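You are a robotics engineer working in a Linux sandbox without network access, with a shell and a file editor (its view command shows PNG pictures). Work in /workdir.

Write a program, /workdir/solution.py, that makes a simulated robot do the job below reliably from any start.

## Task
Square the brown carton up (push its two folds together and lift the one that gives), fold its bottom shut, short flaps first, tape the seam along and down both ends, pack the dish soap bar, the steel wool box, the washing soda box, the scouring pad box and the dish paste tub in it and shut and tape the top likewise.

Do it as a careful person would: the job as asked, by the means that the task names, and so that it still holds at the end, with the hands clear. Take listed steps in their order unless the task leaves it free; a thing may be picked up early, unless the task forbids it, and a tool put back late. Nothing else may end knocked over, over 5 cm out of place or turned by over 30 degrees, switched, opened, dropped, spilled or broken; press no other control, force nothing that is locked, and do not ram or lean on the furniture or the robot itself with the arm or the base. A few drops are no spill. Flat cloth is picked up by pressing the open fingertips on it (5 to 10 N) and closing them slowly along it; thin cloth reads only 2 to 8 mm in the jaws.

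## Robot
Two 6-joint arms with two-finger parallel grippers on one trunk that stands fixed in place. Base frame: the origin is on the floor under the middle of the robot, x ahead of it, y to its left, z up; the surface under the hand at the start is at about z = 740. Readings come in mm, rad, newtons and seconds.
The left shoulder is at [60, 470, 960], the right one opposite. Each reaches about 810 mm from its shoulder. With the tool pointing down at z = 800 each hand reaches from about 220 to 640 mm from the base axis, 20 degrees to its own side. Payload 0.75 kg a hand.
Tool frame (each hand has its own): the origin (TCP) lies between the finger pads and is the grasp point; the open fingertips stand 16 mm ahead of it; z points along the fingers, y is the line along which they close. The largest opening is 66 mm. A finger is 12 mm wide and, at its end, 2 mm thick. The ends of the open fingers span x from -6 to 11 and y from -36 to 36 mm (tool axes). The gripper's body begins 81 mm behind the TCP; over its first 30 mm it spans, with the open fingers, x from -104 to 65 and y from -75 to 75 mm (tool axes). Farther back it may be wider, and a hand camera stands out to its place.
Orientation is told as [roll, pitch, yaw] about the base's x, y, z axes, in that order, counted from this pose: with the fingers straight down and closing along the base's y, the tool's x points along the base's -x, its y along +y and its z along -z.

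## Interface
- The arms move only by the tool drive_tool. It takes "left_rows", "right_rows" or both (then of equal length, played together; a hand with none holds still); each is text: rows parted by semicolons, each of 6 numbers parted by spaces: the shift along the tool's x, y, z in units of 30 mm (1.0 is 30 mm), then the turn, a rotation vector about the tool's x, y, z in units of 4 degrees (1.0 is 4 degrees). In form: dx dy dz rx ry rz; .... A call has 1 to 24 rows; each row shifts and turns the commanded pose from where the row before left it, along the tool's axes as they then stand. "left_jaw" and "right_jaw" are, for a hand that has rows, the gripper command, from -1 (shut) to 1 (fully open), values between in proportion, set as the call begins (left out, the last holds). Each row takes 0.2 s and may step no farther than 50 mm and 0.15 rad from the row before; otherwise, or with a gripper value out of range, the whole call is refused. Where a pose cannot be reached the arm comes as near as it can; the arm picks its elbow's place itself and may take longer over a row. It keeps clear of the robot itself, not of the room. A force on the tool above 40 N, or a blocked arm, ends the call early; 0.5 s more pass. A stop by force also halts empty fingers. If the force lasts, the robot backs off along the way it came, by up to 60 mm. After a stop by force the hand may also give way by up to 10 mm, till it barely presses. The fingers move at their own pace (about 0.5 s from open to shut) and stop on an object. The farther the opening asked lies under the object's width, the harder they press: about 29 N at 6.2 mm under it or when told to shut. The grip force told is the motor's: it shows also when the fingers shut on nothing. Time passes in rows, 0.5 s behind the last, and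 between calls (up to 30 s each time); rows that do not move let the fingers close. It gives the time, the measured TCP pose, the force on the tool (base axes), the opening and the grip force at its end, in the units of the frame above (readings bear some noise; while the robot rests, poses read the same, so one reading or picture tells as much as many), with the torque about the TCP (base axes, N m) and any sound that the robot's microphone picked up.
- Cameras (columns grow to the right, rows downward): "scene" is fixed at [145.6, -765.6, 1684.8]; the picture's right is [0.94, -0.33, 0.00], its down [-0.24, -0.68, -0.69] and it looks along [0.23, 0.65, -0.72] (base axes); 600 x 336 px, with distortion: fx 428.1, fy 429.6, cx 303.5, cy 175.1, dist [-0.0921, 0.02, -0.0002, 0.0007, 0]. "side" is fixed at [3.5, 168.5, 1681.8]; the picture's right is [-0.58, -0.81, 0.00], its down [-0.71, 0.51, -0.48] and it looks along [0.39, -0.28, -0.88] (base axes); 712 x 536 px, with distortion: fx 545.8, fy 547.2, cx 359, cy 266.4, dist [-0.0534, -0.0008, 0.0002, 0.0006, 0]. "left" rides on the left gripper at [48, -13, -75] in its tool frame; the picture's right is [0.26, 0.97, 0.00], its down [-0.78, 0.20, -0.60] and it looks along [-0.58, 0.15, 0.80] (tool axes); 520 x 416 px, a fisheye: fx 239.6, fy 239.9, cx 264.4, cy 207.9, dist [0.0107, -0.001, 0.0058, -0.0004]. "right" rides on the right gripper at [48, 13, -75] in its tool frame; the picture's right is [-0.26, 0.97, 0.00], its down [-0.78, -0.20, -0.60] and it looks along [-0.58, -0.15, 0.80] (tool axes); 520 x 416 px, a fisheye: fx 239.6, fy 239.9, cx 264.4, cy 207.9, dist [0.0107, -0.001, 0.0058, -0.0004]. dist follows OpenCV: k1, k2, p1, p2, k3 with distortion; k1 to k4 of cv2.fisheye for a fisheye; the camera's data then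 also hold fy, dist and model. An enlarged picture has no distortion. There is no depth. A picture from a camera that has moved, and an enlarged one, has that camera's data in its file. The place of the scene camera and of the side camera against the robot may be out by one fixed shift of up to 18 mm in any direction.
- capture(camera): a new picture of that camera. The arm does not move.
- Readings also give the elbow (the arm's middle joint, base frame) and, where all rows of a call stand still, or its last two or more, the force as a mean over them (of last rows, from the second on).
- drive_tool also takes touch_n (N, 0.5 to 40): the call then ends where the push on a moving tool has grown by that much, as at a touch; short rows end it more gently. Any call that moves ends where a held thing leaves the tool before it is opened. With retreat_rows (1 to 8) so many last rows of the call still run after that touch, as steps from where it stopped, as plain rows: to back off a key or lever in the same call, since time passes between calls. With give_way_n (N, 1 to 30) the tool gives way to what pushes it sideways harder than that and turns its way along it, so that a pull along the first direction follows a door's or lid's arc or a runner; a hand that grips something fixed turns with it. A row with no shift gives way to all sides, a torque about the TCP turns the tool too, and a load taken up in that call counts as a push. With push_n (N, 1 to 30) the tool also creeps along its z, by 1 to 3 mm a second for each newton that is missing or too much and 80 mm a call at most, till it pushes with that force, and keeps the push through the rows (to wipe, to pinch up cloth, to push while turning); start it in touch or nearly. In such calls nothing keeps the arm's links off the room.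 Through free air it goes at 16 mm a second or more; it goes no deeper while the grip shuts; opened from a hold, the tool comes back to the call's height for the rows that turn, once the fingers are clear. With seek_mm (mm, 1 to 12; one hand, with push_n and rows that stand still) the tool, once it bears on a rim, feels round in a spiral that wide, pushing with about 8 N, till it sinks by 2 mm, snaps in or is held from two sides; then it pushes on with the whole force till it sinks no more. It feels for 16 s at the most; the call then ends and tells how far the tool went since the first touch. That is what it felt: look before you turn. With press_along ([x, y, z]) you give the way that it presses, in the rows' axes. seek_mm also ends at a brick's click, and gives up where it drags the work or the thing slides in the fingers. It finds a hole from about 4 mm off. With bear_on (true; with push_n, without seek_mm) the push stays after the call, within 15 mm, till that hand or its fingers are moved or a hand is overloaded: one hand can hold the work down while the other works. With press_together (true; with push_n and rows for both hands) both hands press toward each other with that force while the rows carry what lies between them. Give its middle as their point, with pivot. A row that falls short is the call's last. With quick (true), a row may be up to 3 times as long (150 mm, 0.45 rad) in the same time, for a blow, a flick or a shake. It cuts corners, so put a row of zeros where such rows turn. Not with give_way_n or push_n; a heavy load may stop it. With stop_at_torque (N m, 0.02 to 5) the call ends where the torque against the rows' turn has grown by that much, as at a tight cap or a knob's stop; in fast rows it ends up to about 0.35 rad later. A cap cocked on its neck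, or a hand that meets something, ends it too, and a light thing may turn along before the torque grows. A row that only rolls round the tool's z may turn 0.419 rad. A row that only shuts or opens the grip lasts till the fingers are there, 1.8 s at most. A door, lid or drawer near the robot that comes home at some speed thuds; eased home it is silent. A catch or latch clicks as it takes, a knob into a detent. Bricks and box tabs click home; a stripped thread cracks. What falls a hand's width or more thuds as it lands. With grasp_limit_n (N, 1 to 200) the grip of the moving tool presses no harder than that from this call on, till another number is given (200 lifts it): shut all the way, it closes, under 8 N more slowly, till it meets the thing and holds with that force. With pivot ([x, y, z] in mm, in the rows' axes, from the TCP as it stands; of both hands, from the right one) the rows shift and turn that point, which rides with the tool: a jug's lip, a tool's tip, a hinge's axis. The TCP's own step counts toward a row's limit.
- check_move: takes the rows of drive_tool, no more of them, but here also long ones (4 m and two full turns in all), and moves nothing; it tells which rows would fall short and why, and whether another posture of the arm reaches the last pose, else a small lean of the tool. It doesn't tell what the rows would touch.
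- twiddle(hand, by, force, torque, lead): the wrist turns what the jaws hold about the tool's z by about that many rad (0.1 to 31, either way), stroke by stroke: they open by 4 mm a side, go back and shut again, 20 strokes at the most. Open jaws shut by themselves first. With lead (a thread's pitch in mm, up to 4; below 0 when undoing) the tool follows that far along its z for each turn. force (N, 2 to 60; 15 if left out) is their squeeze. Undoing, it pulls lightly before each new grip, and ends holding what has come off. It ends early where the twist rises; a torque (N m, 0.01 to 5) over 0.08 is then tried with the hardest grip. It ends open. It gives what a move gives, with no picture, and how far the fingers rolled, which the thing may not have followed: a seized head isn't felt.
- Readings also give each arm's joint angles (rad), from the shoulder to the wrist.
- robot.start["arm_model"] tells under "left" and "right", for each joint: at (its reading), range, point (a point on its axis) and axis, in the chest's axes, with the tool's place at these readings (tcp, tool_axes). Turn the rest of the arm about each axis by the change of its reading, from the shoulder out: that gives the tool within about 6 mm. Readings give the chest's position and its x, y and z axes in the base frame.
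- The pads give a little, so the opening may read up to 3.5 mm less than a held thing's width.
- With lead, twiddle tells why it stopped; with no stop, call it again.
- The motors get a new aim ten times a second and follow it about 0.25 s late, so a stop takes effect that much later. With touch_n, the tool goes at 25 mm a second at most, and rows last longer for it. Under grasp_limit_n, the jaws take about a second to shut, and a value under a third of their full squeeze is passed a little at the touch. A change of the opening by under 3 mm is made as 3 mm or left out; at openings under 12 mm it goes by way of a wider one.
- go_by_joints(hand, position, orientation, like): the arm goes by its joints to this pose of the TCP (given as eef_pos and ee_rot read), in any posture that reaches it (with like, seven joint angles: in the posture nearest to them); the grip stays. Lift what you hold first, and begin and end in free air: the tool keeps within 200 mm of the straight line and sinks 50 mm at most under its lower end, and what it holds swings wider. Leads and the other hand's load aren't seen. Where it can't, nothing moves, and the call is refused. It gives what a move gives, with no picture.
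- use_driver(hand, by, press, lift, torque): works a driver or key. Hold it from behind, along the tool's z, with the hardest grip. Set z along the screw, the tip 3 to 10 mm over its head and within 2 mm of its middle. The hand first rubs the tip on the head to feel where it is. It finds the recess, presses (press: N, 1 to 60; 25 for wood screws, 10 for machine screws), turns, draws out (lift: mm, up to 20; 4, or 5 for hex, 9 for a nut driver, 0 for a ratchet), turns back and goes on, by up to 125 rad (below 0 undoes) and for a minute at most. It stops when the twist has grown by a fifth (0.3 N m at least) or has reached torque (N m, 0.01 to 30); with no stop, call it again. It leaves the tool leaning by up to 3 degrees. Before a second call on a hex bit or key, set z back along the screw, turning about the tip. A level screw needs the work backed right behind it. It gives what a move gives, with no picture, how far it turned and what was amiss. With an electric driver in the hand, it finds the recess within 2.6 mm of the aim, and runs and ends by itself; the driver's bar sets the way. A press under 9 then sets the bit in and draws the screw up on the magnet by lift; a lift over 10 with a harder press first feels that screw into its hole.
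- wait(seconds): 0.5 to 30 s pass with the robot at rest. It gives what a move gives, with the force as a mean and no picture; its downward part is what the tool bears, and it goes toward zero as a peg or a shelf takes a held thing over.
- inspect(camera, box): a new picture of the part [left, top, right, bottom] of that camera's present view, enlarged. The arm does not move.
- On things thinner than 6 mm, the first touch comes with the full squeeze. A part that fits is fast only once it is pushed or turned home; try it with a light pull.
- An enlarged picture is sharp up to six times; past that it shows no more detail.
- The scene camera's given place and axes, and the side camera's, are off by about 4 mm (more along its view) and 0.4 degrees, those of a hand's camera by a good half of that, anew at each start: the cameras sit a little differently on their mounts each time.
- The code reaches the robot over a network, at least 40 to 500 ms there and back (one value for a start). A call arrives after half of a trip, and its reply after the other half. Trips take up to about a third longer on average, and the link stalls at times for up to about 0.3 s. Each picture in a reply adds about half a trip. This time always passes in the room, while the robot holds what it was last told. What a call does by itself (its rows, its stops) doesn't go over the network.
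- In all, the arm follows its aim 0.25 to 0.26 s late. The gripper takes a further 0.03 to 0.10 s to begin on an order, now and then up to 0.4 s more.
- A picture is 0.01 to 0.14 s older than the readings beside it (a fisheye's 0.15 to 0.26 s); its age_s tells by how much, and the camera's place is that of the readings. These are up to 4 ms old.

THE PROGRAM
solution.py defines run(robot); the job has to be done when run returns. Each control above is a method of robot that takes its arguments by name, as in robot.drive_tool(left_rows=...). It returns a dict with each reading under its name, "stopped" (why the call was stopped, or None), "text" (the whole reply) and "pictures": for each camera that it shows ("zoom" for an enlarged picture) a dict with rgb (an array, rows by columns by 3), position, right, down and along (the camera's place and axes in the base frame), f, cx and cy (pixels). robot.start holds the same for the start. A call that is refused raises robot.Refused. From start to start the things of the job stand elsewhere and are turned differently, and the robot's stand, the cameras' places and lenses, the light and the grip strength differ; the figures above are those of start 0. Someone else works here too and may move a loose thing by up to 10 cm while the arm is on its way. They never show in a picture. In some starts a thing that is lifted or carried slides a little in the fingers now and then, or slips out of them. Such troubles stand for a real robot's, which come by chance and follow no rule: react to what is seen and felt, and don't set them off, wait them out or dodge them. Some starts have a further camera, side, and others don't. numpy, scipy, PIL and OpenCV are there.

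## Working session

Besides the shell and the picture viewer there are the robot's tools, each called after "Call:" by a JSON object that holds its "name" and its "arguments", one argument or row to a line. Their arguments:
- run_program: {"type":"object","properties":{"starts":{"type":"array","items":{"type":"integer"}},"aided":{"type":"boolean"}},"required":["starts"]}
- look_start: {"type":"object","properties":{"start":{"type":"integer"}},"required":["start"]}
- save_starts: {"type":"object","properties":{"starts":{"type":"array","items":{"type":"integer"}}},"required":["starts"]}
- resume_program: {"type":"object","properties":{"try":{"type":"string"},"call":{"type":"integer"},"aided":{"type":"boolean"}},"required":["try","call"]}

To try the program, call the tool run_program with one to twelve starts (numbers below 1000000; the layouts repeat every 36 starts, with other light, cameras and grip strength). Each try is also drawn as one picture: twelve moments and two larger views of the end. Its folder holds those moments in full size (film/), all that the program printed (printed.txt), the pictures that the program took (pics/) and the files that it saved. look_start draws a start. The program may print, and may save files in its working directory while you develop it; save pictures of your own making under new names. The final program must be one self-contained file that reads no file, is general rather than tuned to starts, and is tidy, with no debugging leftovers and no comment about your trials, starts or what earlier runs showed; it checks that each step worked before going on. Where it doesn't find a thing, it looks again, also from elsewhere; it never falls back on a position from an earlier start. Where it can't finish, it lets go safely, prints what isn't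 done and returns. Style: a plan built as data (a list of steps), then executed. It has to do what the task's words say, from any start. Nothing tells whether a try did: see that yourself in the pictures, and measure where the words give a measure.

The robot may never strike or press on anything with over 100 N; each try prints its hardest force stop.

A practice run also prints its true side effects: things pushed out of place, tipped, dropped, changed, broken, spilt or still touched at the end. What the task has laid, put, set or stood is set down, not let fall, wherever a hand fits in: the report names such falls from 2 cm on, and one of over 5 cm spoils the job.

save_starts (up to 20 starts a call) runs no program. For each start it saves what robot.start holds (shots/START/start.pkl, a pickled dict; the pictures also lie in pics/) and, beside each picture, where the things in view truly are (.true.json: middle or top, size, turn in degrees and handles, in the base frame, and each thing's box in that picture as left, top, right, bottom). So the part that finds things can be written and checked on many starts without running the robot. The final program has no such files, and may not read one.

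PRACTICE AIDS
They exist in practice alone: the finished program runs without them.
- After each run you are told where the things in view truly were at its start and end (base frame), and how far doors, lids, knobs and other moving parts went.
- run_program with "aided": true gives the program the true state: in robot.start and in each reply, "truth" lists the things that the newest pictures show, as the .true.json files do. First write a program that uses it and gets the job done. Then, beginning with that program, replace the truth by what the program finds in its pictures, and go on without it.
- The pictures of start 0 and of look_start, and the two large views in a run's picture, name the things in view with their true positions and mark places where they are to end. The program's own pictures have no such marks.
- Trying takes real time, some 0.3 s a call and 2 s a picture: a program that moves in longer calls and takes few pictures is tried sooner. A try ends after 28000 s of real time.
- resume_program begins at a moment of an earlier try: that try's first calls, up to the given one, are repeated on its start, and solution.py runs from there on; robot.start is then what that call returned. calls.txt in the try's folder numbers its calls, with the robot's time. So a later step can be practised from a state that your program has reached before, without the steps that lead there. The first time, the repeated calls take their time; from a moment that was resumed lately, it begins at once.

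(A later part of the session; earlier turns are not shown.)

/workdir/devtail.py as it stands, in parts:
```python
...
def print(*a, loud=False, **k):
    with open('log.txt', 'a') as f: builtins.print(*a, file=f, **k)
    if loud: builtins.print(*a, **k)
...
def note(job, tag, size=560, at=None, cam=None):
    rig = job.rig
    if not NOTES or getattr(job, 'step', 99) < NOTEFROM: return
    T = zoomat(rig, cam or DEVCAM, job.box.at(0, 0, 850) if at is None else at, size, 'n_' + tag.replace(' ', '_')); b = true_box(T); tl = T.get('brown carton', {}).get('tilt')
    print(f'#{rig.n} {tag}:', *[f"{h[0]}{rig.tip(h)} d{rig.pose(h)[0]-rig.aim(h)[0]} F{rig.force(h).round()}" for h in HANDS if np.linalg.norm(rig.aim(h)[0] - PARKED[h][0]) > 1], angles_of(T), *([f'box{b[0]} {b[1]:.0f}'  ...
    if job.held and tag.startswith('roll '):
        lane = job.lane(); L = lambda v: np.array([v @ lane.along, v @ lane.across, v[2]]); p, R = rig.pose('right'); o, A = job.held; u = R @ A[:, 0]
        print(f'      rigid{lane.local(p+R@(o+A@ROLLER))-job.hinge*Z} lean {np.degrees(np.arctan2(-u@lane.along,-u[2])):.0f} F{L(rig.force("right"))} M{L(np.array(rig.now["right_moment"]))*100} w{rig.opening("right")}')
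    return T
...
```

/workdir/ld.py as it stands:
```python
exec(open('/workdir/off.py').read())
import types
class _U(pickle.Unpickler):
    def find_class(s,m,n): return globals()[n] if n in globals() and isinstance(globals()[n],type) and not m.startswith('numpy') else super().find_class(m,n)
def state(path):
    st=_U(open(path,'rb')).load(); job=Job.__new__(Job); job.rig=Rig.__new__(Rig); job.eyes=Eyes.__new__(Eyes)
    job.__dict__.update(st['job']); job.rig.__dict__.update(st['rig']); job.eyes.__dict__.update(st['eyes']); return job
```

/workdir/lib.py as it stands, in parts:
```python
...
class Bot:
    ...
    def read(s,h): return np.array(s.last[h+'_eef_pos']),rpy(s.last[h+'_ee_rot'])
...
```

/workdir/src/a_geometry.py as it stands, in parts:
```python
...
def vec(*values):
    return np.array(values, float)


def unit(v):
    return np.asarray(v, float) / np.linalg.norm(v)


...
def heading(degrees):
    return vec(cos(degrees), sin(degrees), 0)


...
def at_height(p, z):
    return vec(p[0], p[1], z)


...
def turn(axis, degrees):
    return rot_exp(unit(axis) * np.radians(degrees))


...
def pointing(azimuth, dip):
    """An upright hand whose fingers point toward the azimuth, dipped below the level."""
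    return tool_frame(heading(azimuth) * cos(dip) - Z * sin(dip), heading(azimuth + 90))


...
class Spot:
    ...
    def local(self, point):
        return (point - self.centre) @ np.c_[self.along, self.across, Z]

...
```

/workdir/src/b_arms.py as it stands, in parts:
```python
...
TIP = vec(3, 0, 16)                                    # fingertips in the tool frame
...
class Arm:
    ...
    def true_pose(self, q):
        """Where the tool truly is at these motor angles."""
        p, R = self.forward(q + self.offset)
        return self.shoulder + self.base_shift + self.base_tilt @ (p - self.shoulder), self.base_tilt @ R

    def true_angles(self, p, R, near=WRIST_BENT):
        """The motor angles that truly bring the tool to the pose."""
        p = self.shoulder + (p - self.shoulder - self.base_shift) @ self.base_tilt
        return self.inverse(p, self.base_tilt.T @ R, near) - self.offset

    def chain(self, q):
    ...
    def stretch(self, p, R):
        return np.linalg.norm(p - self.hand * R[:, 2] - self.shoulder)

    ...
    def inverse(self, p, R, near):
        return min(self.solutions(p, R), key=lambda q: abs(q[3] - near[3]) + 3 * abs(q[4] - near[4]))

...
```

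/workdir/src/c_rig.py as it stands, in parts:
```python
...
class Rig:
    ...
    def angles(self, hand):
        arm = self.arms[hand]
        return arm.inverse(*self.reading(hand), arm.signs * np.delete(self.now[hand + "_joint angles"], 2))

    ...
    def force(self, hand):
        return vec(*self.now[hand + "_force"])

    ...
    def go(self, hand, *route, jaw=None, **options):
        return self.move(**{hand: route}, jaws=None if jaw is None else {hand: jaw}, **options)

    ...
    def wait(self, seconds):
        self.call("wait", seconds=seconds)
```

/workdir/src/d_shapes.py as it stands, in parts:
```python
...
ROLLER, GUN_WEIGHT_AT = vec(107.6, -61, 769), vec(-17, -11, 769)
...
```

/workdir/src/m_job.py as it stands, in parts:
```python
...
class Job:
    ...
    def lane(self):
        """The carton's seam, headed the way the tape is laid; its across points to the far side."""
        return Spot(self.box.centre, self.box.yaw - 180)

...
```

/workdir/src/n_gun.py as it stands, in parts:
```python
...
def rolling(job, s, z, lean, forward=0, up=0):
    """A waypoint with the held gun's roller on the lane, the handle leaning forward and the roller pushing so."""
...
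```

```bash
cd /workdir && cat > t1.py <<'E'
exec(open('/workdir/ld.py').read())
from scipy.optimize import least_squares
np.set_printoptions(precision=3)
job=state('runs/065_start20/state_160.pkl'); arm=job.rig.arms['right']; lane=job.lane(); o,A=job.held
D=[((112,14,45),[598.3,-112.6,1101.6],[4.5,-4.8,-7.9],[130.4,-2.4,-2.3],41,[-11,-3,-6]),((135,10,60),[645.9,-147,1072.3],[-.3,.4,7.9],[134.1,2.8,18.6],60,[-13,-2,-5]),
((108,-10,82),[659.6,-158.9,927.2],[2.7,-3.5,-39.4],[108.8,1.5,-35.9],85,[28,-3,-16]),((108,-58,82),[657.3,-153,919.3],[.7,2.5,.6],[107.4,2.8,-58.5],82,[-7,-6,0]),
((104,-58,82),[653.8,-150.6,924.7],[.3,2.4,5.7],[101.5,3.4,-47.6],83,[19,-2,-8]),((200,-20,20),[594.9,-110.1,1124.3],[3.4,-4.3,7.7],[197.4,1.6,-10.5],22,[3,1,-7])]
for st,tip,d,rol,lean,F in D:
    p0,R0,push=rolling(job,*st); q0=arm.true_angles(p0,R0)
    def res(q):
        p,R=arm.true_pose(q); u=R@A[:,0]
        return np.r_[p+R@TIP-tip,p-p0-d,lane.local(p+R@(o+A@ROLLER))-job.hinge*Z-rol,np.degrees(np.arctan2(-u@lane.along,-u[2]))-lean]
    r=least_squares(res,q0); p,_,pts,ax=arm.chain(r.x)
    print(st,q0,r.x-q0,round(r.cost,2),'tau',np.cross(ax,p-pts)@F/1000)
E
python3 t1.py; grep -n "blocked\|stopped" runs/065_start24/log.txt runs/065_start33/log.txt runs/065_start0/log.txt runs/065_start1/log.txt| cut -c1-250; grep -n IKWARN runs/065_start24/log.txt runs/065_start33/log.txt | cut -c1-200
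```

```text
(112, 14, 45) [ 0.343  0.502  1.131  1.252  0.906 -0.583] [-0.006  0.006  0.001 -0.024 -0.007 -0.049] 0.11 tau [ 2.167  1.99   3.452 -0.956  2.086 -0.   ]
(135, 10, 60) [ 0.218  0.737  0.937  1.401  1.07  -0.491] [ 0.002 -0.011 -0.001  0.003 -0.007  0.011] 0.02 tau [ 2.822  1.614  2.821 -1.038  2.385 -0.   ]
(108, -10, 82) [ 0.185  0.953  0.976  1.676  1.167 -0.495] [-0.004  0.057  0.013  0.017 -0.014  0.003] 0.06 tau [-10.015   9.501   1.979  -0.435  -6.371  -0.   ]
(108, -58, 82) [ 0.184  1.039  0.973  1.711  1.176 -0.586] [ 0.004  0.008 -0.013  0.008  0.001 -0.008] 0.04 tau [-1.486  0.292  1.078 -0.493  0.951 -0.   ]
(104, -58, 82) [ 0.19   1.028  0.996  1.719  1.173 -0.599] [ 0.004 -0.003 -0.002  0.019  0.002  0.011] 0.01 tau [-6.919  4.55   0.341  0.302 -4.089  0.   ]
(200, -20, 20) [ 0.405  0.423  1.165  1.001  0.759 -0.76 ] [-0.015  0.005 -0.023  0.017  0.021  0.025] 0.0 tau [-0.512  4.897  2.863 -0.852  0.053 -0.   ]
runs/065_start24/log.txt:11:  [50] stopped in row 7 (left hand): the force on the tool passed its limit at 51 N (the readings are from after the stop); the commanded pose is now the measured one
runs/065_start24/log.txt:42:  [164] stopped in row 9 (right hand): the arm was blocked; the commanded pose is now the measured one
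runs/065_start24/log.txt:47:  [171] stopped in row 8 (right hand): the arm was blocked; the commanded pose is now the measured one
runs/065_start24/log.txt:48:  [173] stopped in row 20 (right hand): the force on the tool passed its limit at 40 N (the readings are from after the stop); the commanded pose is now the measured one
runs/065_start24/log.txt:51:  [175] stopped in row 16 (right hand): the arm was blocked; the commanded pose is now the measured one
runs/065_start24/log.txt:54:  [177] stopped in row 19 (right hand): the arm was blocked; the commanded pose is now the measured one
runs/065_start24/log.txt:56:  [179] stopped in row 16 (right hand): the arm was blocked; the commanded pose is now the measured one
runs/065_start24/log.txt:58:  [183] stopped in row 11 (right hand): the arm was blocked; the commanded pose is now the measured one
runs/065_start24/log.txt:78:  [246] stopped in row 2 (left hand): the force on the tool passed its limit at 54 N (the readings are from after the stop); the commanded pose is now the measured one
runs/065_start24/log.txt:79:  [248] stopped in row 13 (left hand): the force on the tool passed its limit at 40 N (the readings are from after the stop); the commanded pose is now the measured one
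runs/065_start33/log.txt:9:  [56] stopped in row 6 (right hand): the force on the tool passed its limit at 40 N (the readings are from after the stop); the commanded pose is now the measured one
runs/065_start33/log.txt:45:  [181] stopped in row 21 (right hand): the force on the tool passed its limit at 40 N (the readings are from after the stop); the commanded pose is now the measured one
runs/065_start33/log.txt:46:  [182] stopped in row 6 (right hand): the force on the tool passed its limit at 40 N (the readings are from after the stop); the commanded pose is now the measured one
runs/065_start0/log.txt:41:  [167] stopped in row 19 (right hand): the force on the tool passed its limit at 40 N (the readings are from after the stop); the commanded pose is now the measured one
runs/065_start0/log.txt:46:  [174] stopped in row 11 (right hand): the force on the tool passed its limit at 40 N (the readings are from after the stop); the commanded pose is now the measured one
runs/065_start0/log.txt:48:  [175] stopped in row 15 (right hand): the force on the tool passed its limit at 40 N (the readings are from after the stop); the commanded pose is now the measured one
runs/065_start0/log.txt:51:  [177] stopped in row 14 (right hand): the force on the tool passed its limit at 40 N (the readings are from after the stop); the commanded pose is now the measured one
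runs/065_start0/log.txt:54:  [179] stopped in row 17 (right hand): the arm was blocked (hand on the other arm); the commanded pose is now the measured one
runs/065_start0/log.txt:57:  [181] stopped in row 13 (right hand): the arm was blocked (hand on the other arm); the commanded pose is now the measured one
runs/065_start0/log.txt:60:  [184] stopped in row 11 (right hand): the arm was blocked; the commanded pose is now the measured one
runs/065_start0/log.txt:67:  [193] stopped in row 15 (right hand): the force on the tool passed its limit at 40 N (the readings are from after the stop); the commanded pose is now the measured one
runs/065_start0/log.txt:70:  [195] stopped in row 2 (right hand): the force on the tool passed its limit at 40 N (the readings are from after the stop); the commanded pose is now the measured one
runs/065_start0/log.txt:97:  [260] stopped in row 2 (right hand): the force on the tool passed its limit at 40 N (the readings are from after the stop); the commanded pose is now the measured one
runs/065_start0/log.txt:99:  [262] stopped in row 6 (right hand): the force on the tool passed its limit at 41 N (the readings are from after the stop); the commanded pose is now the measured one
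runs/065_start0/log.txt:102:  [265] stopped in row 14 (right hand): the force on the tool passed its limit at 40 N (the readings are from after the stop); the commanded pose is now the measured one
runs/065_start0/log.txt:103:  [267] stopped in row 3 (right hand): the force on the tool passed its limit at 40 N (the readings are from after the stop); the commanded pose is now the measured one
runs/065_start0/log.txt:105:  [269] stopped in row 11 (right hand): the force on the tool passed its limit at 40 N (the readings are from after the stop); the commanded pose is now the measured one
runs/065_start0/log.txt:106:  [270] stopped in row 11 (right hand): the force on the tool passed its limit at 40 N (the readings are from after the stop); the commanded pose is now the measured one
runs/065_start0/log.txt:107:  [271] stopped in row 10 (right hand): the force on the tool passed its limit at 40 N (the readings are from after the stop); the commanded pose is now the measured one
runs/065_start1/log.txt:18:  [67] stopped in row 18 (left hand): the force on the tool passed its limit at 43 N (the readings are from after the stop); the commanded pose is now the measured one
runs/065_start1/log.txt:19:  [68] stopped in row 9 (right hand): the force on the tool passed its limit at 40 N (the readings are from after the stop); the commanded pose is now the measured one
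runs/065_start24/log.txt:8:  IKWARN #47 left near 251 far 387 room 0.64 q4 0.11 dq 1.23 [-0.73, 0.23, 2.47, -2.03, 0.11, 2.25]
runs/065_start24/log.txt:10:  IKWARN #50 left near 255 far 256 room 0.16 q4 0.10 dq 0.47 [-0.73, 0.34, 2.47, -2.67, 0.19, 2.89]
runs/065_start24/log.txt:14:  IKWARN #59 left near 451 far 451 room 0.31 q4 0.13 dq 0.09 [-0.45, 0.68, 1.66, -0.99, 0.13, 2.74]
runs/065_start24/log.txt:15:  IKWARN #60 left near 454 far 485 room 0.42 q4 0.12 dq 0.12 [-0.46, 0.68, 1.64, -0.89, 0.12, 2.64]
runs/065_start24/log.txt:46:  IKWARN #171 right near 485 far 628 room 0.16 q4 0.69 dq 0.30 [1.26, 0.73, 0.2, -0.13, 1.35, 0.3]
runs/065_start24/log.txt:50:  IKWARN #175 right near 498 far 601 room 0.33 q4 0.54 dq 0.08 [1.37, 0.72, 0.37, -0.24, 1.22, 0.44]
runs/065_start24/log.txt:53:  IKWARN #177 right near 489 far 598 room 0.42 q4 0.58 dq 0.04 [1.35, 0.66, 0.45, -0.21, 1.18, 0.44]
runs/065_start33/log.txt:10:  IKWARN #57 left near 337 far 347 room 0.74 q4 0.13 dq 0.02 [-0.56, 0.49, 2.11, -1.06, 0.15, 1.33]
runs/065_start33/log.txt:11:  IKWARN #58 left near 337 far 340 room 0.77 q4 0.13 dq 0.22 [-0.59, 0.46, 2.15, -1.09, 0.13, 1.34]
runs/065_start33/log.txt:44:  IKWARN #180 right near 371 far 612 room 0.17 q4 0.55 dq 0.27 [1.32, 0.79, 0.2, -0.38, 1.14, 0.42]
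runs/065_start33/log.txt:48:  IKWARN #184 right near 504 far 587 room 0.53 q4 0.70 dq 0.03 [1.37, 0.69, 0.91, -0.61, 0.7, 0.75]
runs/065_start33/log.txt:50:  IKWARN #187 right near 490 far 586 room 0.61 q4 0.79 dq 0.02 [1.33, 0.61, 0.66, -0.44, 0.88, 0.55]
runs/065_start33/log.txt:72:  IKWARN #219 right near 459 far 608 room 0.17 q4 1.05 dq 0.33 [0.93, 0.92, 0.2, -0.07, 1.53, 0.05]
runs/065_start33/log.txt:74:  IKWARN #222 right near 536 far 598 room 0.41 q4 0.97 dq 0.14 [0.92, 0.8, 0.45, -0.07, 1.39, 0.06]
```

```bash
cd /workdir && for s in 24 33; do echo ==== $s; sed -n '1,52p' runs/065_start$s/log.txt | cut -c1-230 | grep -v "eyes.*\(soda\|tub\|pad\|wool\|soap\)"; done
```

```text
==== 24
   eyes #37 survey: [320.88, 137.81, 94.9] [580.0, 190.0, 100.0] [[321.57, 137.39, 95.05], [594.59, 196.23, 93.38]] 0.97 228.0 372.0
== 0 look the table over done at call 46 t=96
  IKWARN #47 left near 251 far 387 room 0.64 q4 0.11 dq 1.23 [-0.73, 0.23, 2.47, -2.03, 0.11, 2.25]
  [47] left hand out of reach, approached as far as the arm can: row 16 (row 16: the arm can't take that pose from this posture; short by 7.0 mm and 0.017 rad)
  IKWARN #50 left near 255 far 256 room 0.16 q4 0.10 dq 0.47 [-0.73, 0.34, 2.47, -2.67, 0.19, 2.89]
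  [50] stopped in row 7 (left hand): the force on the tool passed its limit at 51 N (the readings are from after the stop); the commanded pose is now the measured one
   eyes #55 flat carton: [408.45, 168.17, 89.85] 0.99 483
== 1 line the flat carton up done at call 55 t=113
  IKWARN #59 left near 451 far 451 room 0.31 q4 0.13 dq 0.09 [-0.45, 0.68, 1.66, -0.99, 0.13, 2.74]
  IKWARN #60 left near 454 far 485 room 0.42 q4 0.12 dq 0.12 [-0.46, 0.68, 1.64, -0.89, 0.12, 2.64]
   eyes #63 tape gun: [595.22, 126.9, 93.5] 0.95 111
== 2 draw the tape gun nearer done at call 64 t=134
#70 opened: l[416.6 339.9 742.3] d[ 7.4 13.3  3. ] F[-8. 21. 12.] r[413.9 -10.7 756.9] d[  6.2 -18.9 -14.5] F[ -2. -18.  -4.] Kw=172 Lw=8 Rw=8 box[407.5 169.  753.5] 90 tilt0
#73 up: l[418.7 279.1 744.4] d[9.4 4.8 3.3] F[-5.  8.  5.] r[412.6  80.7 880.3] d[ 4.1  5.5 30.7] F[-5. -7. 14.] Kw=82 Lw=98 Rw=98 box[407.5 185.  817. ] 89 tilt2
#80 over: l[413.  210.9 848.9] d[ 4.  -8.4 15. ] F[-1. -1. 16.] r[406.1 -79.  988.9] d[-1.6 -3.3  0.2] F[ 4.  4. -1.] Kw=45 Lw=135 Rw=135 box[409.5 225.  793. ] 89 tilt0
   eyes #86 squared carton: [414.82, 172.91, 88.85, 93.08] 0.92 470
== 3 square the carton up done at call 86 t=195
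#93 pinched: l[319.7 130.2 892.8] d[ 1.6 -4.5  7.2] F[-0.  2.  8.] Kw=88 Kb=-9 Lw=92 Rw=92 box[413.5 174.5 819. ] 88 tilt3
   eyes #100 standing carton: [341.83, 90.51, 90.38, 1.71, 2.43, 0.68, 1.74] 0.97 299
== 4 stand it bottom up done at call 100 t=220
#107 over: l[342.5 170.1 878.5] d[ 1.3  0.1 -1.8] F[  3. -13.  14.] r[346.2   9.4 876.5] d[ 3.8 -1.7 -3.7] F[ 6. 18.  5.] Kw=92 Lb=147 Rb=147 Lw=88 Rw=88 box[338.5  94.  861. ] 90 tilt90
   eyes #112 standing carton: [342.95, 89.12, 90.52, 1.73, 89.98, 0.18, 89.85] 0.98 329
== 5 fold the short bottom flaps done at call 112 t=253
   eyes #114 tape gun: [595.24, 126.18, 93.06] 0.99 118
#121 swung: r[518.4 -31.3 776.3] d[2.3 0.8 4.3] F[ 9.  6. -5.] Kw=92 Lb=89 Rb=89 Rw=88 box[337.5  96.  861. ] 91 tilt90
   eyes #124 tape gun: [586.23, 132.07, 66.29] 0.99 116
== 6 lay the tape gun ready done at call 125 t=275
#133 turned: l[353.7 162.9 952.8] d[-0.9  0.  -0.2] F[ 6. -5. -0.] Kw=92 Lb=89 Rb=89 Lw=88 Rw=88 box[330.5  92.5 861.5] 145 tilt90
#140 right folded: l[356.8 168.9 951.5] d[2.1 5.8 1.5] F[ 2.  5. 12.] r[301.6  88.1 915.2] d[-1.5 -1.5  0.3] F[-4. -8. 25.] Kw=93 Kb=3 Fb=90 Lb=90 Rb=90 Lw=87 Rw=87 box[334.5 100.  861. ] 145 tilt90
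   eyes #144 standing carton: [339.36, 98.57, 144.28, 1.57, 90.0, 90.44, 90.61] 0.88 162
#149 left folded: l[381.7  89.7 913.2] d[-0.4 -0.  -1.7] F[ 3.  0. 25.] r[302.6  89.3 915.1] d[-0.6 -0.4  0.2] F[-1. -3. 23.] Kw=93 Kb=90 Fb=90 Lb=91 Rb=90 Lw=87 Rw=87 Kt=8 box[335.5 101.  861. ] 145 tilt90
#152 held: l[367.9  66.1 913.5] d[-0.4 -0.6 -0.5] F[ 1.  0. 28.] r[ 272.    58.9 1019.7] d[-1.3  0.8  0.1] F[ 3. 10.  1.] Kw=93 Kb=88 Fb=91 Lb=98 Rb=92 Lw=87 Rw=87 Kt=8 box[334.5 100.  861. ] 145 tilt90
   eyes #154 standing carton: [340.24, 91.12, 143.59, 89.95, 89.94, 84.47, 90.0] 0.95 124
== 7 fold the long bottom flaps done at call 154 t=323
   eyes #156 tape gun: [586.44, 132.13, 66.32] 0.99 116
#163 gripped: l[367.3  65.3 913.5] d[-0.9 -1.4 -0.5] F[-0.  1. 28.] r[565.   20.  767.9] d[ 0.5  1.5 -0.1] F[-13.  -8.   2.] Kw=93 Kb=88 Fb=91 Lb=98 Rb=92 Lw=87 Rw=87 box[334.5  99.5 861. ] 145 tilt90
  [164] stopped in row 9 (right hand): the arm was blocked; the commanded pose is now the measured one
   eyes #169 held gun: [0.01, 0.2, -0.01, -0.38, -0.25, -0.17] 0.13 12 [575.6, -48.27, 562.15]
#170 plumb: l[366.6  64.2 914.4] d[-0.2 -0.5  0.4] F[ 3. -1.  4.] r[559.9   9.2 775.2] d[1.8 0.1 0.9] F[-3. -2. -4.] Kw=93 Kb=87 Fb=90 Lb=90 Rb=90 Lw=87 Rw=87 box[333.5  98.5 861. ] 145 tilt90
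== 8 take the tape gun done at call 170 t=341
  IKWARN #171 right near 485 far 628 room 0.16 q4 0.69 dq 0.30 [1.26, 0.73, 0.2, -0.13, 1.35, 0.3]
  [171] stopped in row 8 (right hand): the arm was blocked; the commanded pose is now the measured one
  [173] stopped in row 20 (right hand): the force on the tool passed its limit at 40 N (the readings are from after the stop); the commanded pose is now the measured one
#174 roll -108 -58: l[365.1  61.8 917.8] d[0. 0. 0.] F[-3.  2.  2.] r[440.3  60.9 867.9] d[0. 0. 0.] F[-4. -5. -2.] Kw=87 Kb=84 Fb=87 Lb=90 Rb=90 Rw=93 box[294. 107. 861.] 154 tilt90
  IKWARN #175 right near 498 far 601 room 0.33 q4 0.54 dq 0.08 [1.37, 0.72, 0.37, -0.24, 1.22, 0.44]
  [175] stopped in row 16 (right hand): the arm was blocked; the commanded pose is now the measured one
#176 roll -108 14: l[364.2  60.7 919.7] d[0. 0. 0.] F[-3.  1.  1.] r[441.5  55.1 872.3] d[0. 0. 0.] F[ 0. -1. -2.] Kw=87 Kb=82 Fb=85 Lb=90 Rb=90 Rw=93 box[294. 107. 861.] 154 tilt90
==== 33
   eyes #37 survey: [411.55, 131.9, 83.39] [670.0, 100.0, 80.0] [[413.02, 131.07, 83.42], [665.72, 103.42, 82.2]] 0.94 274.0 328.0
== 0 look the table over done at call 54 t=121
  [56] stopped in row 6 (right hand): the force on the tool passed its limit at 40 N (the readings are from after the stop); the commanded pose is now the measured one
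  IKWARN #57 left near 337 far 347 room 0.74 q4 0.13 dq 0.02 [-0.56, 0.49, 2.11, -1.06, 0.15, 1.33]
  IKWARN #58 left near 337 far 340 room 0.77 q4 0.13 dq 0.22 [-0.59, 0.46, 2.15, -1.09, 0.13, 1.34]
   eyes #61 flat carton: [407.98, 130.56, 89.69] 0.99 474
== 1 line the flat carton up done at call 61 t=136
== 2 draw the tape gun nearer done at call 61 t=136
#67 opened: l[414.  305.  741.4] d[ 4.9 15.8  2.2] F[-10.  22.  12.] r[411.4 -44.3 761. ] d[  4.4 -15.1 -10.6] F[ -2. -16.  -4.] Kw=171 Lw=9 Rw=9 box[411.5 128.5 755. ] 90 tilt0
#70 up: l[412.7 243.8 742.9] d[3.9 7.  1.9] F[-4. 12.  9.] r[410.8  45.2 880.6] d[ 2.9  7.7 31. ] F[-3. -2. 16.] Kw=82 Lw=98 Rw=98 box[409.  143.5 816.5] 90 tilt2
#77 over: l[410.1 174.1 847.5] d[ 1.5 -7.8 13.8] F[ 2. -5. 14.] r[ 404.3 -115.3  990. ] d[-2.3 -1.9  1.3] F[5. 4. 0.] Kw=45 Lw=135 Rw=135 box[411.5 181.  793. ] 89 tilt0
   eyes #83 squared carton: [408.98, 136.05, 89.3, 92.38] 0.95 432
== 3 square the carton up done at call 83 t=202
#91 pinched: l[314.1  96.6 893.8] d[ 1.5 -0.6  8.2] F[ 1. -3.  0.] Kw=86 Kb=-10 Lw=94 Rw=94 box[413.5 134.5 820. ] 88 tilt4
   eyes #99 standing carton: [386.41, 87.68, 90.48, 1.66, 1.74, -4.11, 2.75] 0.94 401
== 4 stand it bottom up done at call 99 t=231
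#106 over: l[386.1 168.9 879. ] d[ 0.3  1.7 -1.2] F[  5. -14.  13.] r[389.4   6.8 878.2] d[ 2.3 -1.4 -2. ] F[ 9. 20.  6.] Kw=92 Lb=148 Rb=148 Lw=88 Rw=88 box[388.   86.5 861. ] 90 tilt90
   eyes #111 standing carton: [387.7, 86.61, 90.61, 1.82, 89.59, 0.0, 90.02] 0.96 399
== 5 fold the short bottom flaps done at call 111 t=266
   eyes #113 tape gun: [665.69, 102.21, 82.68] 0.99 118
#119 swung: r[588.9 -56.3 773.5] d[ 2.3 -0.1  1.5] F[11.  6. -5.] Kw=91 Lb=89 Rb=89 Rw=89 box[387.5  87.5 861. ] 90 tilt90
   eyes #122 tape gun: [659.81, 103.46, 64.78] 0.99 116
#129 gripped: r[612.  -56.3 768.6] d[-0.5  0.3  0.5] F[12.  8. -0.] Kw=91 Lb=89 Rb=89 Lw=89 Rw=89 box[387.5  87.5 861. ] 90 tilt90
   eyes #134 tape gun: [635.76, 53.88, 64.51] 0.97 116
== 6 lay the tape gun ready done at call 135 t=308
#141 turned: l[401.2 161.7 952.7] d[ 0.5 -1.2 -0.3] F[ 5. -5. -2.] Kw=92 Lb=89 Rb=89 Lw=88 Rw=88 box[383.  87. 862.] 144 tilt90
#147 right folded: l[406.9 171.2 951. ] d[6. 8. 1.] F[6. 4. 7.] r[350.4  88.8 916.3] d[ 1.2 -0.9  1.3] F[-6. -6. 25.] Kw=93 Kb=4 Fb=90 Lb=90 Rb=90 Lw=87 Rw=87 box[389.5  98.5 861. ] 145 tilt90
   eyes #151 standing carton: [387.72, 99.8, 144.55, 0.39, 90.0, 92.21, 90.46] 0.74 181
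#157 left folded: l[429.   92.1 911.5] d[-1.5  0.9 -3.5] F[ 4. -1. 26.] r[351.4  90.6 916. ] d[2.1 0.8 0.9] F[-2. -1. 24.] Kw=93 Kb=90 Fb=90 Lb=91 Rb=91 Lw=87 Rw=87 Kt=7 box[387.5  95.5 861. ] 145 tilt90
#160 held: l[416.7  69.2 911.6] d[-0.1  1.1 -2.4] F[ 5. -3. 28.] r[ 322.3   59.4 1018.3] d[ 0.6  0.3 -1.2] F[ 3.  9. -1.] Kw=93 Kb=89 Fb=91 Lb=105 Rb=94 Lw=87 Rw=87 Kt=7 box[387.5  94.5 861. ] 145 tilt90
   eyes #162 standing carton: [384.86, 91.97, 142.93, 90.34, 90.2, 90.0, 90.0] 0.85 151
== 7 fold the long bottom flaps done at call 162 t=358
   eyes #164 tape gun: [636.46, 54.03, 64.44] 0.99 116
#171 gripped: l[416.   68.9 911.7] d[-0.8  0.8 -2.3] F[ 4. -2. 26.] r[611.4 -58.3 768.1] d[0.7 0.6 0.1] F[-11.  -5.   4.] Kw=93 Kb=89 Fb=91 Lb=105 Rb=94 Lw=87 Rw=87 box[386.5  94.5 861. ] 145 tilt90
   eyes #178 held gun: [-0.01, -0.1, -0.0, 3.96, 1.36, -1.45] 0.64 92 [558.97, -181.25, 856.47]
#179 plumb: l[415.6  68.8 911.8] d[-1.2  0.7 -2.2] F[ 2. -0. 26.] r[ 521.2 -173.1 1079.2] d[ 1.1 -3.1 -0.8] F[ 6.  2. -6.] Kw=93 Kb=89 Fb=91 Lb=105 Rb=94 Lw=87 Rw=87 Kt=6 box[386.5  94.5 861. ] 145 tilt90
== 8 take the tape gun done at call 179 t=386
  IKWARN #180 right near 371 far 612 room 0.17 q4 0.55 dq 0.27 [1.32, 0.79, 0.2, -0.38, 1.14, 0.42]
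  [181] stopped in row 21 (right hand): the force on the tool passed its limit at 40 N (the readings are from after the stop); the commanded pose is now the measured one
  [182] stopped in row 6 (right hand): the force on the tool passed its limit at 40 N (the readings are from after the stop); the commanded pose is now the measured one
#183 roll -108 -58: l[415.3  66.9 913.5] d[0. 0. 0.] F[0. 0. 2.] r[ 281.1  192.3 1017.6] d[0. 0. 0.] F[ -1. -12.  -7.] Kw=93 Kb=88 Fb=90 Lb=90 Rb=90 Lw=87 Rw=87 Kt=3 box[386.5  93.  861. ] 145 tilt90
  IKWARN #184 right near 504 far 587 room 0.53 q4 0.70 dq 0.03 [1.37, 0.69, 0.91, -0.61, 0.7, 0.75]
#186 roll -108 14: l[415.1  65.4 916.7] d[-0.2 -1.4  3.1] F[-2.  0.  3.] r[ 310.1  159.  1178.8] d[ 17.6 -12.6  26.6] F[ -4. -16. -12.] Kw=91 Kb=82 Fb=87 Lb=90 Rb=89 Lw=89 Rw=89 box[413.5  85.  861. ] 144 tilt90
  IKWARN #187 right near 490 far 586 room 0.61 q4 0.79 dq 0.02 [1.33, 0.61, 0.66, -0.44, 0.88, 0.55]
#188 roll -85 16: l[415.2  65.3 917.1] d[-0.1 -1.4  3.5] F[-1. -0.  2.] r[ 326.9  147.1 1162.9] d[ 7.1 -3.4  8.8] F[ 5. 19.  4.] Kw=91 Kb=82 Fb=86 Lb=90 Rb=89 Lw=89 Rw=89 box[413.5  85.  861. ] 144 tilt90
  [189] heard: rip, rip
```

```bash
cd /workdir && grep -h "gripped\|plumb" runs/065_start{20,26,0}/log.txt | cut -c1-200; cat > t1.py <<'E'
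exec(open('/workdir/ld.py').read())
np.set_printoptions(precision=2)
job=state('runs/065_start20/state_160.pkl'); arm=job.rig.arms['right']; lane=job.lane(); o,A=job.held
def G(q,gunat):
    p,R,pts,ax=arm.chain(q); S,E,W=pts[0],pts[2],pts[3]; r=lambda P:(P-S)@heading(np.degrees(q[0]))/1000
    up=S+(E-S)*0.68
    g=9.81*(0.793*r(up)+0.322*r(E+(W-E)*.35)+0.415*r(E+(W-E)*.84)+.115*r(W+40*R[:,2])+.45*r(W+95*R[:,2])+.17*r(W+150*R[:,2]))
    return g,5*r(gunat),r(W)*1000
def show(tag,p,R,gunat):
    q=arm.true_angles(p,R); g=G(q,gunat); print(tag,q[:3],np.round(g,2),'sum %.2f'%(g[0]+g[1]),'stretch %.0f'%arm.stretch(p,R))
for st in [(-140,25,5),(-108,-55,5),(-85,14,10),(30,14,25),(112,14,45),(135,10,60),(135,-10,82),(108,-10,82),(108,-58,82),(108,-10,70),(150,-50,55),(200,-20,20)]:
    p,R,_=rolling(job,*st); show(st,p,R,p+R@(o+A@GUN_WEIGHT_AT))
for tag,tip,yaw in (('24',(565,20),66.3),('33',(611.4,-58.3),64.4)):
  for z in (768,880):
    R=pointing(yaw,47); p=vec(*tip,z)-R@TIP; show(tag,p,R,vec(*tip,z)+heading(yaw)*(60 if z<800 else 30))
E
python3 t1.py
```

```text
#152 gripped: l[421.2   6.7 910.9] d[ 0.5 -1.  -3. ] F[ 4. -3. 25.] r[622.  -95.  767.7] d[ 0.   0.9 -0.3] F[-6. -2.  3.] Kw=93 Kb=89 Fb=91 Lb=106 Rb=94 Lw=87 Rw=87 box[387.5  35.5 861. ] 145 tilt90
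#160 plumb: l[420.9   6.6 911. ] d[ 0.2 -1.1 -2.9] F[ 3.  0. 26.] r[ 522.1 -171.2 1081. ] d[ 2.  -1.1  0.9] F[ 8.  3. -4.] Kw=93 Kb=89 Fb=91 Lb=106 Rb=94 Lw=87 Rw=87 Kt=4 box[387.5  35.5 861. ] 145 ti
#150 gripped: l[377.2   9.7 911.1] d[ 1.3 -0.4 -2.9] F[-1.  1. 26.] r[567.7 -38.8 766.6] d[-1.  -0.3 -1.4] F[-3. -3.  6.] Kw=93 Kb=89 Fb=91 Lb=100 Rb=93 Lw=87 Rw=87 box[345.  34. 861.] 145 tilt90
#158 plumb: l[376.9   9.3 911.3] d[ 0.9 -0.8 -2.7] F[-1. -0. 27.] r[ 518.  -172.7 1076.7] d[-2.  -2.7 -3.3] F[ 8.  3. -4.] Kw=93 Kb=89 Fb=91 Lb=100 Rb=93 Lw=87 Rw=87 box[345.  34. 861.] 145 tilt90
#118 gripped: r[565.7 -29.1 770.7] d[1.3 0.1 2.8] F[-1. -0. -0.] Kw=92 Lb=89 Rb=89 Rw=88 box[339.5  11.5 861. ] 89 tilt90
#166 gripped: l[375.   10.2 910.3] d[-1.1 -0.2 -3.7] F[ 2. -1. 26.] r[575.6  -8.3 765.9] d[-1.1 -0.9 -2. ] F[11.  6. -0.] Kw=93 Kb=89 Fb=91 Lb=100 Rb=93 Lw=87 Rw=87 box[343.  29. 861.] 144 tilt90
#173 plumb: l[374.8   8.4 913.2] d[-0.  -0.4  1. ] F[ 2. -2.  3.] r[564.6 -10.4 878.6] d[-1.2  3.1  2.9] F[10.  7. -5.] Kw=93 Kb=87 Fb=89 Lb=90 Rb=90 Lw=87 Rw=87 box[343.   28.5 861. ] 144 tilt90
(-140, 25, 5) [1.34 0.35 1.1 ] [  7.22   3.19 456.1 ] sum 10.41 stretch 544
(-108, -55, 5) [1.28 0.31 1.43] [  7.     3.14 443.5 ] sum 10.14 stretch 494
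(-85, 14, 10) [1.17 0.24 1.31] [  6.7    3.09 428.6 ] sum 9.80 stretch 515
(30, 14, 25) [0.7  0.23 1.38] [  6.61   2.92 425.61] sum 9.53 stretch 503
(112, 14, 45) [0.34 0.5  1.13] [  7.82   2.84 496.11] sum 10.66 stretch 541
(135, 10, 60) [0.22 0.74 0.94] [  8.68   2.85 544.18] sum 11.53 stretch 565
(135, -10, 82) [0.15 1.04 0.79] [  9.37   2.88 578.62] sum 12.24 stretch 579
(108, -10, 82) [0.18 0.95 0.98] [  9.09   2.83 560.07] sum 11.92 stretch 561
(108, -58, 82) [0.18 1.04 0.97] [  9.17   2.83 560.06] sum 12.00 stretch 561
(108, -10, 70) [0.22 0.8  1.05] [  8.77   2.82 545.12] sum 11.58 stretch 552
(150, -50, 55) [0.22 0.76 1.03] [  8.7    2.87 542.64] sum 11.58 stretch 554
(200, -20, 20) [0.41 0.42 1.17] [  7.54   2.98 477.56] sum 10.52 stretch 536
24 [0.67 1.1  0.87] [  9.48   3.77 571.12] sum 13.25 stretch 573
24 [0.67 0.93 0.82] [  9.34   3.63 571.34] sum 12.97 stretch 578
33 [0.52 1.06 0.95] [  9.33   3.66 563.  ] sum 12.99 stretch 565
33 [0.52 0.88 0.9 ] [  9.17   3.54 563.17] sum 12.71 stretch 570
```

```bash
cd /workdir && for s in 20 26; do echo == $s; grep "heard\|roll " runs/065_start$s/log.txt | cut -c1-110; done; grep -h "heard" runs/04[345]*/printed.txt | cut -c1-200 | head -30; python3 -c "
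import cv2
a=cv2.imread('runs/067_start20/pics/262_right.png')[220:390,200:400]; b=cv2.imread('runs/067_start20/pics/252_left.png')[0:340,200:520]
cv2.imwrite('v/m.png',cv2.hconcat([cv2.resize(a,(800,680),interpolation=cv2.INTER_CUBIC),cv2.resize(b,(640,680),interpolation=cv2.INTER_CUBIC)]))"
```

```text
== 20
#164 roll -108 -58: l[420.6   6.9 911. ] d[-0.1 -0.8 -2.9] F[ 3. -2. 25.] r[ 303.1  116.5 1079.7] d[ 3.9  0.3 
  [165] heard: rip, rip
#166 roll -108 14: l[420.6   6.9 911. ] d[-0.1 -0.8 -2.9] F[ 1. -0. 26.] r[ 310.6  111.5 1159.5] d[11.1 -4.6  
#168 roll -85 16: l[420.5   6.9 911. ] d[-0.2 -0.8 -2.9] F[ 1. -1. 26.] r[ 331.2   97.1 1150.9] d[ 4.1  2.2 -6
  [169] heard: rip, rip
#170 roll -30 14: l[420.5   6.9 910.9] d[-0.2 -0.8 -3. ] F[ 1.  0. 26.] r[ 379.2   57.6 1151.1] d[ 2.   0.7 -3
  [172] heard: rip, rip, rip
  [173] heard: rip, rip, rip
#174 roll 85 14: l[443.5  56.7 911.7] d[ 1.2  1.8 -2.2] F[ 1.  1. 28.] r[ 588.4 -103.6 1095.3] d[ 3.8 -2.9 -1.
  [175] heard: rip
#176 roll 112 -4: l[443.4  56.8 911.7] d[ 1.1  1.9 -2.2] F[-1.  2. 29.] r[ 625.4 -130.5 1050.7] d[-2.3  3.   0
#178 roll 108 -60: l[443.3  56.9 911.7] d[ 1.   2.  -2.2] F[-2.  2. 30.] r[ 637.1 -144.3 1023.8] d[ 11.8 -13.4
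#180 roll 125 -60: l[442.8  56.7 911.3] d[ 0.6  1.9 -2.6] F[ 0. -1. 27.] r[ 571.4  -94.9 1106.3] d[ 2.6 -7.1 4
#182 roll 160 -55: l[443.   56.8 911.3] d[ 0.7  2.  -2.6] F[-0.  0. 28.] r[ 569.   -88.4 1108.5] d[-6.3  4.6 3
  [186] heard: snap
  [251] heard: thud
== 26
#162 roll -108 -58: l[376.9   9.1 911.3] d[ 0.9 -1.  -2.7] F[ 0.  1. 28.] r[ 254.1  110.1 1077.6] d[ 2.2 -2.8 
#164 roll -108 14: l[376.8   9.1 911.3] d[ 0.9 -1.  -2.7] F[-2.  1. 27.] r[ 261.7  107.5 1159.1] d[ 9.4 -5.4  
#166 roll -85 16: l[376.7   9.1 911.3] d[ 0.8 -1.  -2.7] F[-1.  2. 27.] r[ 281.6   91.2 1152.2] d[ 1.6 -1.1 -2
  [167] heard: rip, rip
#168 roll -30 14: l[376.8   9.1 911.3] d[ 0.9 -1.  -2.7] F[-0.  1. 27.] r[ 331.1   52.6 1150.9] d[ 0.4 -2.4 -1
  [170] heard: rip, rip, rip
  [171] heard: rip, rip, rip
#172 roll 85 14: l[400.1  62.  911.3] d[-0.4  2.7 -2.7] F[ 1.  1. 31.] r[ 540.5 -102.7 1093.7] d[ 1.  -4.5 -1.
#174 roll 112 -4: l[400.   62.1 911.3] d[-0.5  2.8 -2.7] F[-3.  3. 27.] r[ 576.  -122.3 1054.1] d[-6.6  7.8  4
  [175] heard: rip, rip
#176 roll 108 -60: l[400.1  62.1 911.3] d[-0.4  2.8 -2.7] F[-4.  2. 28.] r[ 573.8 -116.5 1007.5] d[-5.6 11.  1
#178 roll 125 -60: l[400.1  62.2 911.2] d[-0.4  2.8 -2.8] F[-3.  2. 29.] r[ 517.3  -81.6 1088.1] d[-6.1  4.1 2
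#180 roll 160 -55: l[400.2  62.1 911.2] d[-0.3  2.7 -2.8] F[-2.  2. 28.] r[ 525.3  -88.3 1103.9] d[-5.4  2.8 2
  [181] heard: snap
  [174] heard: rip
  [175] heard: rip
  [174] heard: rip
  [177] heard: snap
  [179] heard: rip
  [182] heard: snap
  [190] heard: rip
  [194] heard: snap
  [168] heard: rip, rip, rip
  [172] heard: rip, rip
  [176] heard: rip, rip, rip, rip
  [177] heard: rip, rip, rip
  [181] heard: rip
  [183] heard: rip, rip
  [185] heard: snap
```

View /workdir/v/m.png

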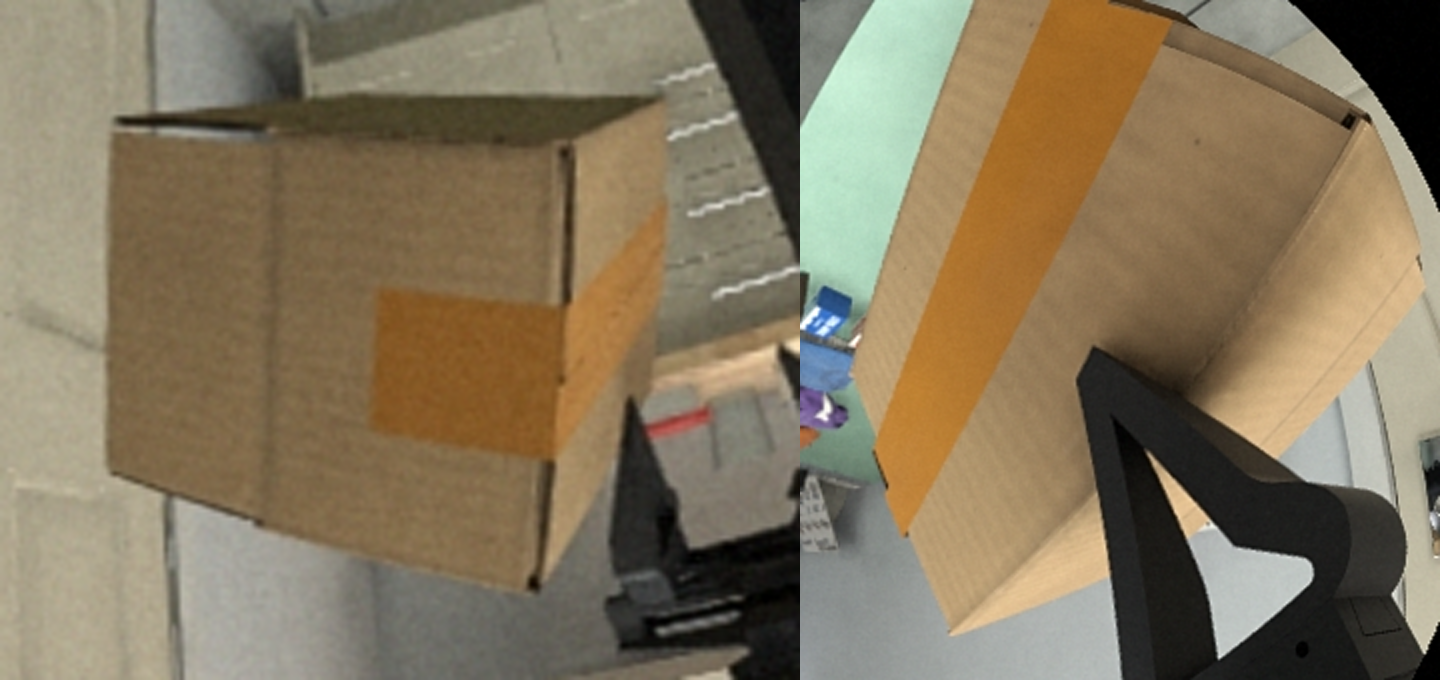

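```bash
cd /workdir && cat > x2.py <<'E'
np.set_printoptions(precision=3)
arm=rig.arms['right']
def swing(w,deg,dr):
    T=turn(Z,deg); p=arm.shoulder+T@(w[0]-arm.shoulder); R=T@w[1]; wr=p-arm.hand*R[:,2]-arm.shoulder
    p=p+unit(at_height(wr,0))*(dr-np.hypot(*wr[:2])); return p,R,np.r_[T@w[2][:3],T@w[2][3:]]
def rep(tag):
    qc=arm.inverse(*arm.told,arm.aim_q); q=rig.angles('right'); p,_,pts,ax=arm.chain(q); F=rig.force('right'); M=np.array(rig.now['right_moment'])
    print(tag,'t=%.0f'%rig.now['t'],'q',q[:3],'aim-q',(arm.aim_q-q)[:3],'cmd-q',(qc-q)[:3],'F',F,'tau',(np.cross(ax,p-pts)@F/1000+ax@M)[:3].round(1))
rig.go('right',swing(rolling(job,135,10,50),-15,510),swing(rolling(job,108,-10,82),-15,510),step=15,spin=4)
for r in (515,535,550,562,574,535):
    lo,hi=swing(rolling(job,108,-45,82),-15,r),swing(rolling(job,108,5,82),-15,r)
    rig.go('right',lo,step=10,hold=1); rep(f'{r} low ')
    rig.go('right',hi,step=7,hold=1); rep(f'{r} high')
    rig.wait(1.5); rep(f'{r} wait')
E
python3 build.py -r 065_start20:160 -x /workdir/x2.py; cat build.py
```

```text
1744 lines
import sys,glob,argparse
ap=argparse.ArgumentParser(); ap.add_argument('mode',nargs='?',default='dev'); ap.add_argument('-r'); ap.add_argument('-u',type=int,default=99); ap.add_argument('-f',type=int); ap.add_argument('-t',action='store_true'); ap.add_argument('-q',action='store_true'); ap.add_argument('-x'); ap.add_argument('-n',type=int,default=0); ap.add_argument('-c',default='side')
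a=ap.parse_args()
s=''.join(open(f).read() for f in sorted(glob.glob('/workdir/src/*.py')))
if a.mode=='dev':
    r=None
    if a.r: t,c=a.r.split(':'); r=glob.glob(f'/workdir/runs/{t}*/state_{c}.pkl')[0]
    s+=f'\nRESUME={r!r}; UNTIL={a.u}; FIRST={a.f}; TRUTH={a.t}; NOTES={not a.q}; NOTEFROM={a.n}; EXTRA={a.x!r}; DEVCAM={a.c!r}\n'+open('/workdir/devtail.py').read()
else:
    import re
    s=re.sub(r'\n *(self|job)\.note\(.*\)(?=\n)','',s); s=re.sub(r'\n    def note\(self.*\n        pass\n','',s)
open('/workdir/solution.py','w').write(s); compile(s,'solution.py','exec'); print(len(s.split('\n')),'lines')
```

Call:
{"name": "resume_program", "arguments": {
  "try": "065_start20",
  "call": 160,
  "aided": true
}}

```text
start 20: the program ran to its end; ended at 365 s after 20 calls; force stops 2, the hardest at 40 N; side effects: ct box front bottom is still touched; ct gun is still touched; ct box back bottom is still touched; picture: runs/068_start20/film.png
truly, at the start (base frame, mm): brown carton middle [441.0, 70.0, 742.0], turned -90.0 degrees; dish soap bar middle [344.0, -255.0, 755.0], turned -88.0 degrees; brown carton inside top [396.0, 70.0, 813.0], turned -90.0 degrees; steel wool box middle [425.0, -255.0, 760.0], turned -92.0 degrees; washing soda box middle [506.0, -255.0, 758.0], turned -89.0 degrees; scouring pad box middle [587.0, -255.0, 759.0], turned -91.0 degrees; dish paste tub middle [650.0, -343.0, 759.0], turned -104.0 degrees; brown carton left wall middle [441.0, 100.0, 748.0], turned to 2.0 degrees (shut 90.0, open 0.0); brown carton left bottom flap middle [359.0, 100.0, 748.0], turned to 0.0 degrees (shut 90.0, open 0.0); folded blue t-shirt middle [461.0, -424.0, 770.0], turned -89.0 degrees; brown carton front bottom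 flap middle [355.0, 70.0, 742.0], turned to 0.0 degrees (shut 90.0, open 0.0); folded cream t-shirt middle [467.0, -419.0, 750.0], turned -91.0 degrees; brown carton left top flap middle [523.0, 100.0, 748.0], turned to 0.0 degrees (shut 90.0, open 0.0); brown carton front top flap middle [527.0, 70.0, 742.0], turned to 0.0 degrees (shut 90.0, open 0.0); brown carton back wall middle [441.0, -70.0, 751.0], turned to 178.0 degrees (shut 90.0, open 0.0); brown carton back bottom flap middle [355.0, -70.0, 751.0], turned to 0.0 degrees (shut 90.0, open 0.0)
truly, at the end (base frame, mm): brown carton middle [345.0, -20.0, 861.0], turned -35.0 degrees; dish soap bar middle [344.0, -255.0, 755.0], turned -88.0 degrees; brown carton inside top [387.0, 39.0, 906.0], turned -35.0 degrees; steel wool box middle [425.0, -255.0, 760.0], turned -92.0 degrees; washing soda box middle [506.0, -255.0, 758.0], turned -89.0 degrees; scouring pad box middle [587.0, -255.0, 759.0], turned -91.0 degrees; dish paste tub middle [650.0, -343.0, 759.0], turned -104.0 degrees; brown carton right bottom flap middle [444.0, 0.0, 908.0], turned to 89.5 degrees (shut 90.0, open 0.0); brown carton back bottom flap middle [413.0, 65.0, 916.0], turned to 83.9 degrees (shut 90.0, open 0.0); brown carton front bottom flap middle [366.0, 9.0, 914.0], turned to 86.9 degrees (shut 90.0, open 0.0); brown carton right wall middle [473.0, -21.0, 861.0], turned to 87.3 degrees (shut 90.0, open 0.0); brown carton back wall middle [433.0, 94.0, 861.0], turned to 92.7 degrees (shut 90.0, open 0.0); brown carton left bottom flap middle [334.0, 74.0, 908.0], turned to 89.6 degrees (shut 90.0, open 0.0); red tape gun middle [655.0, -262.0, 908.0], turned 128.0 degrees; brown carton right top flap middle [473.0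, -22.0, 779.0], turned to 0.0 degrees (shut 90.0, open 0.0); brown carton left wall middle [306.0, 96.0, 861.0], turned to 87.3 degrees (shut 90.0, open 0.0)
truly, parts that move: brown carton left wall turns from 90 (shut) to 0 (open) degrees: 2 at the start, 2 to 87.3 on the way, 87.3 at the end; brown carton left bottom flap turns from 90 (shut) to 0 (open) degrees: 0 at the start, 0 to 106 on the way, 89.6 at the end; brown carton front bottom flap turns from 90 (shut) to 0 (open) degrees: 0 at the start, 0 to 90.8 on the way, 86.9 at the end; brown carton left top flap turns from 90 (shut) to 0 (open) degrees: 0 at the start, 0 to 0 on the way, 0 at the end; brown carton front top flap turns from 90 (shut) to 0 (open) degrees: 0 at the start, 0 to 0 on the way, 0 at the end; brown carton back wall turns from 90 (shut) to 0 (open) degrees: 178 at the start, 92.7 to 178 on the way, 92.7 at the end; brown carton back bottom flap turns from 90 (shut) to 0 (open) degrees: 0 at the start, 0 to 89.2 on the way, 83.9 at the end; brown carton right bottom flap turns from 90 (shut) to 0 (open) degrees: 94.3 at the start, 89.5 to 94.3 on the way, 89.5 at the end
```

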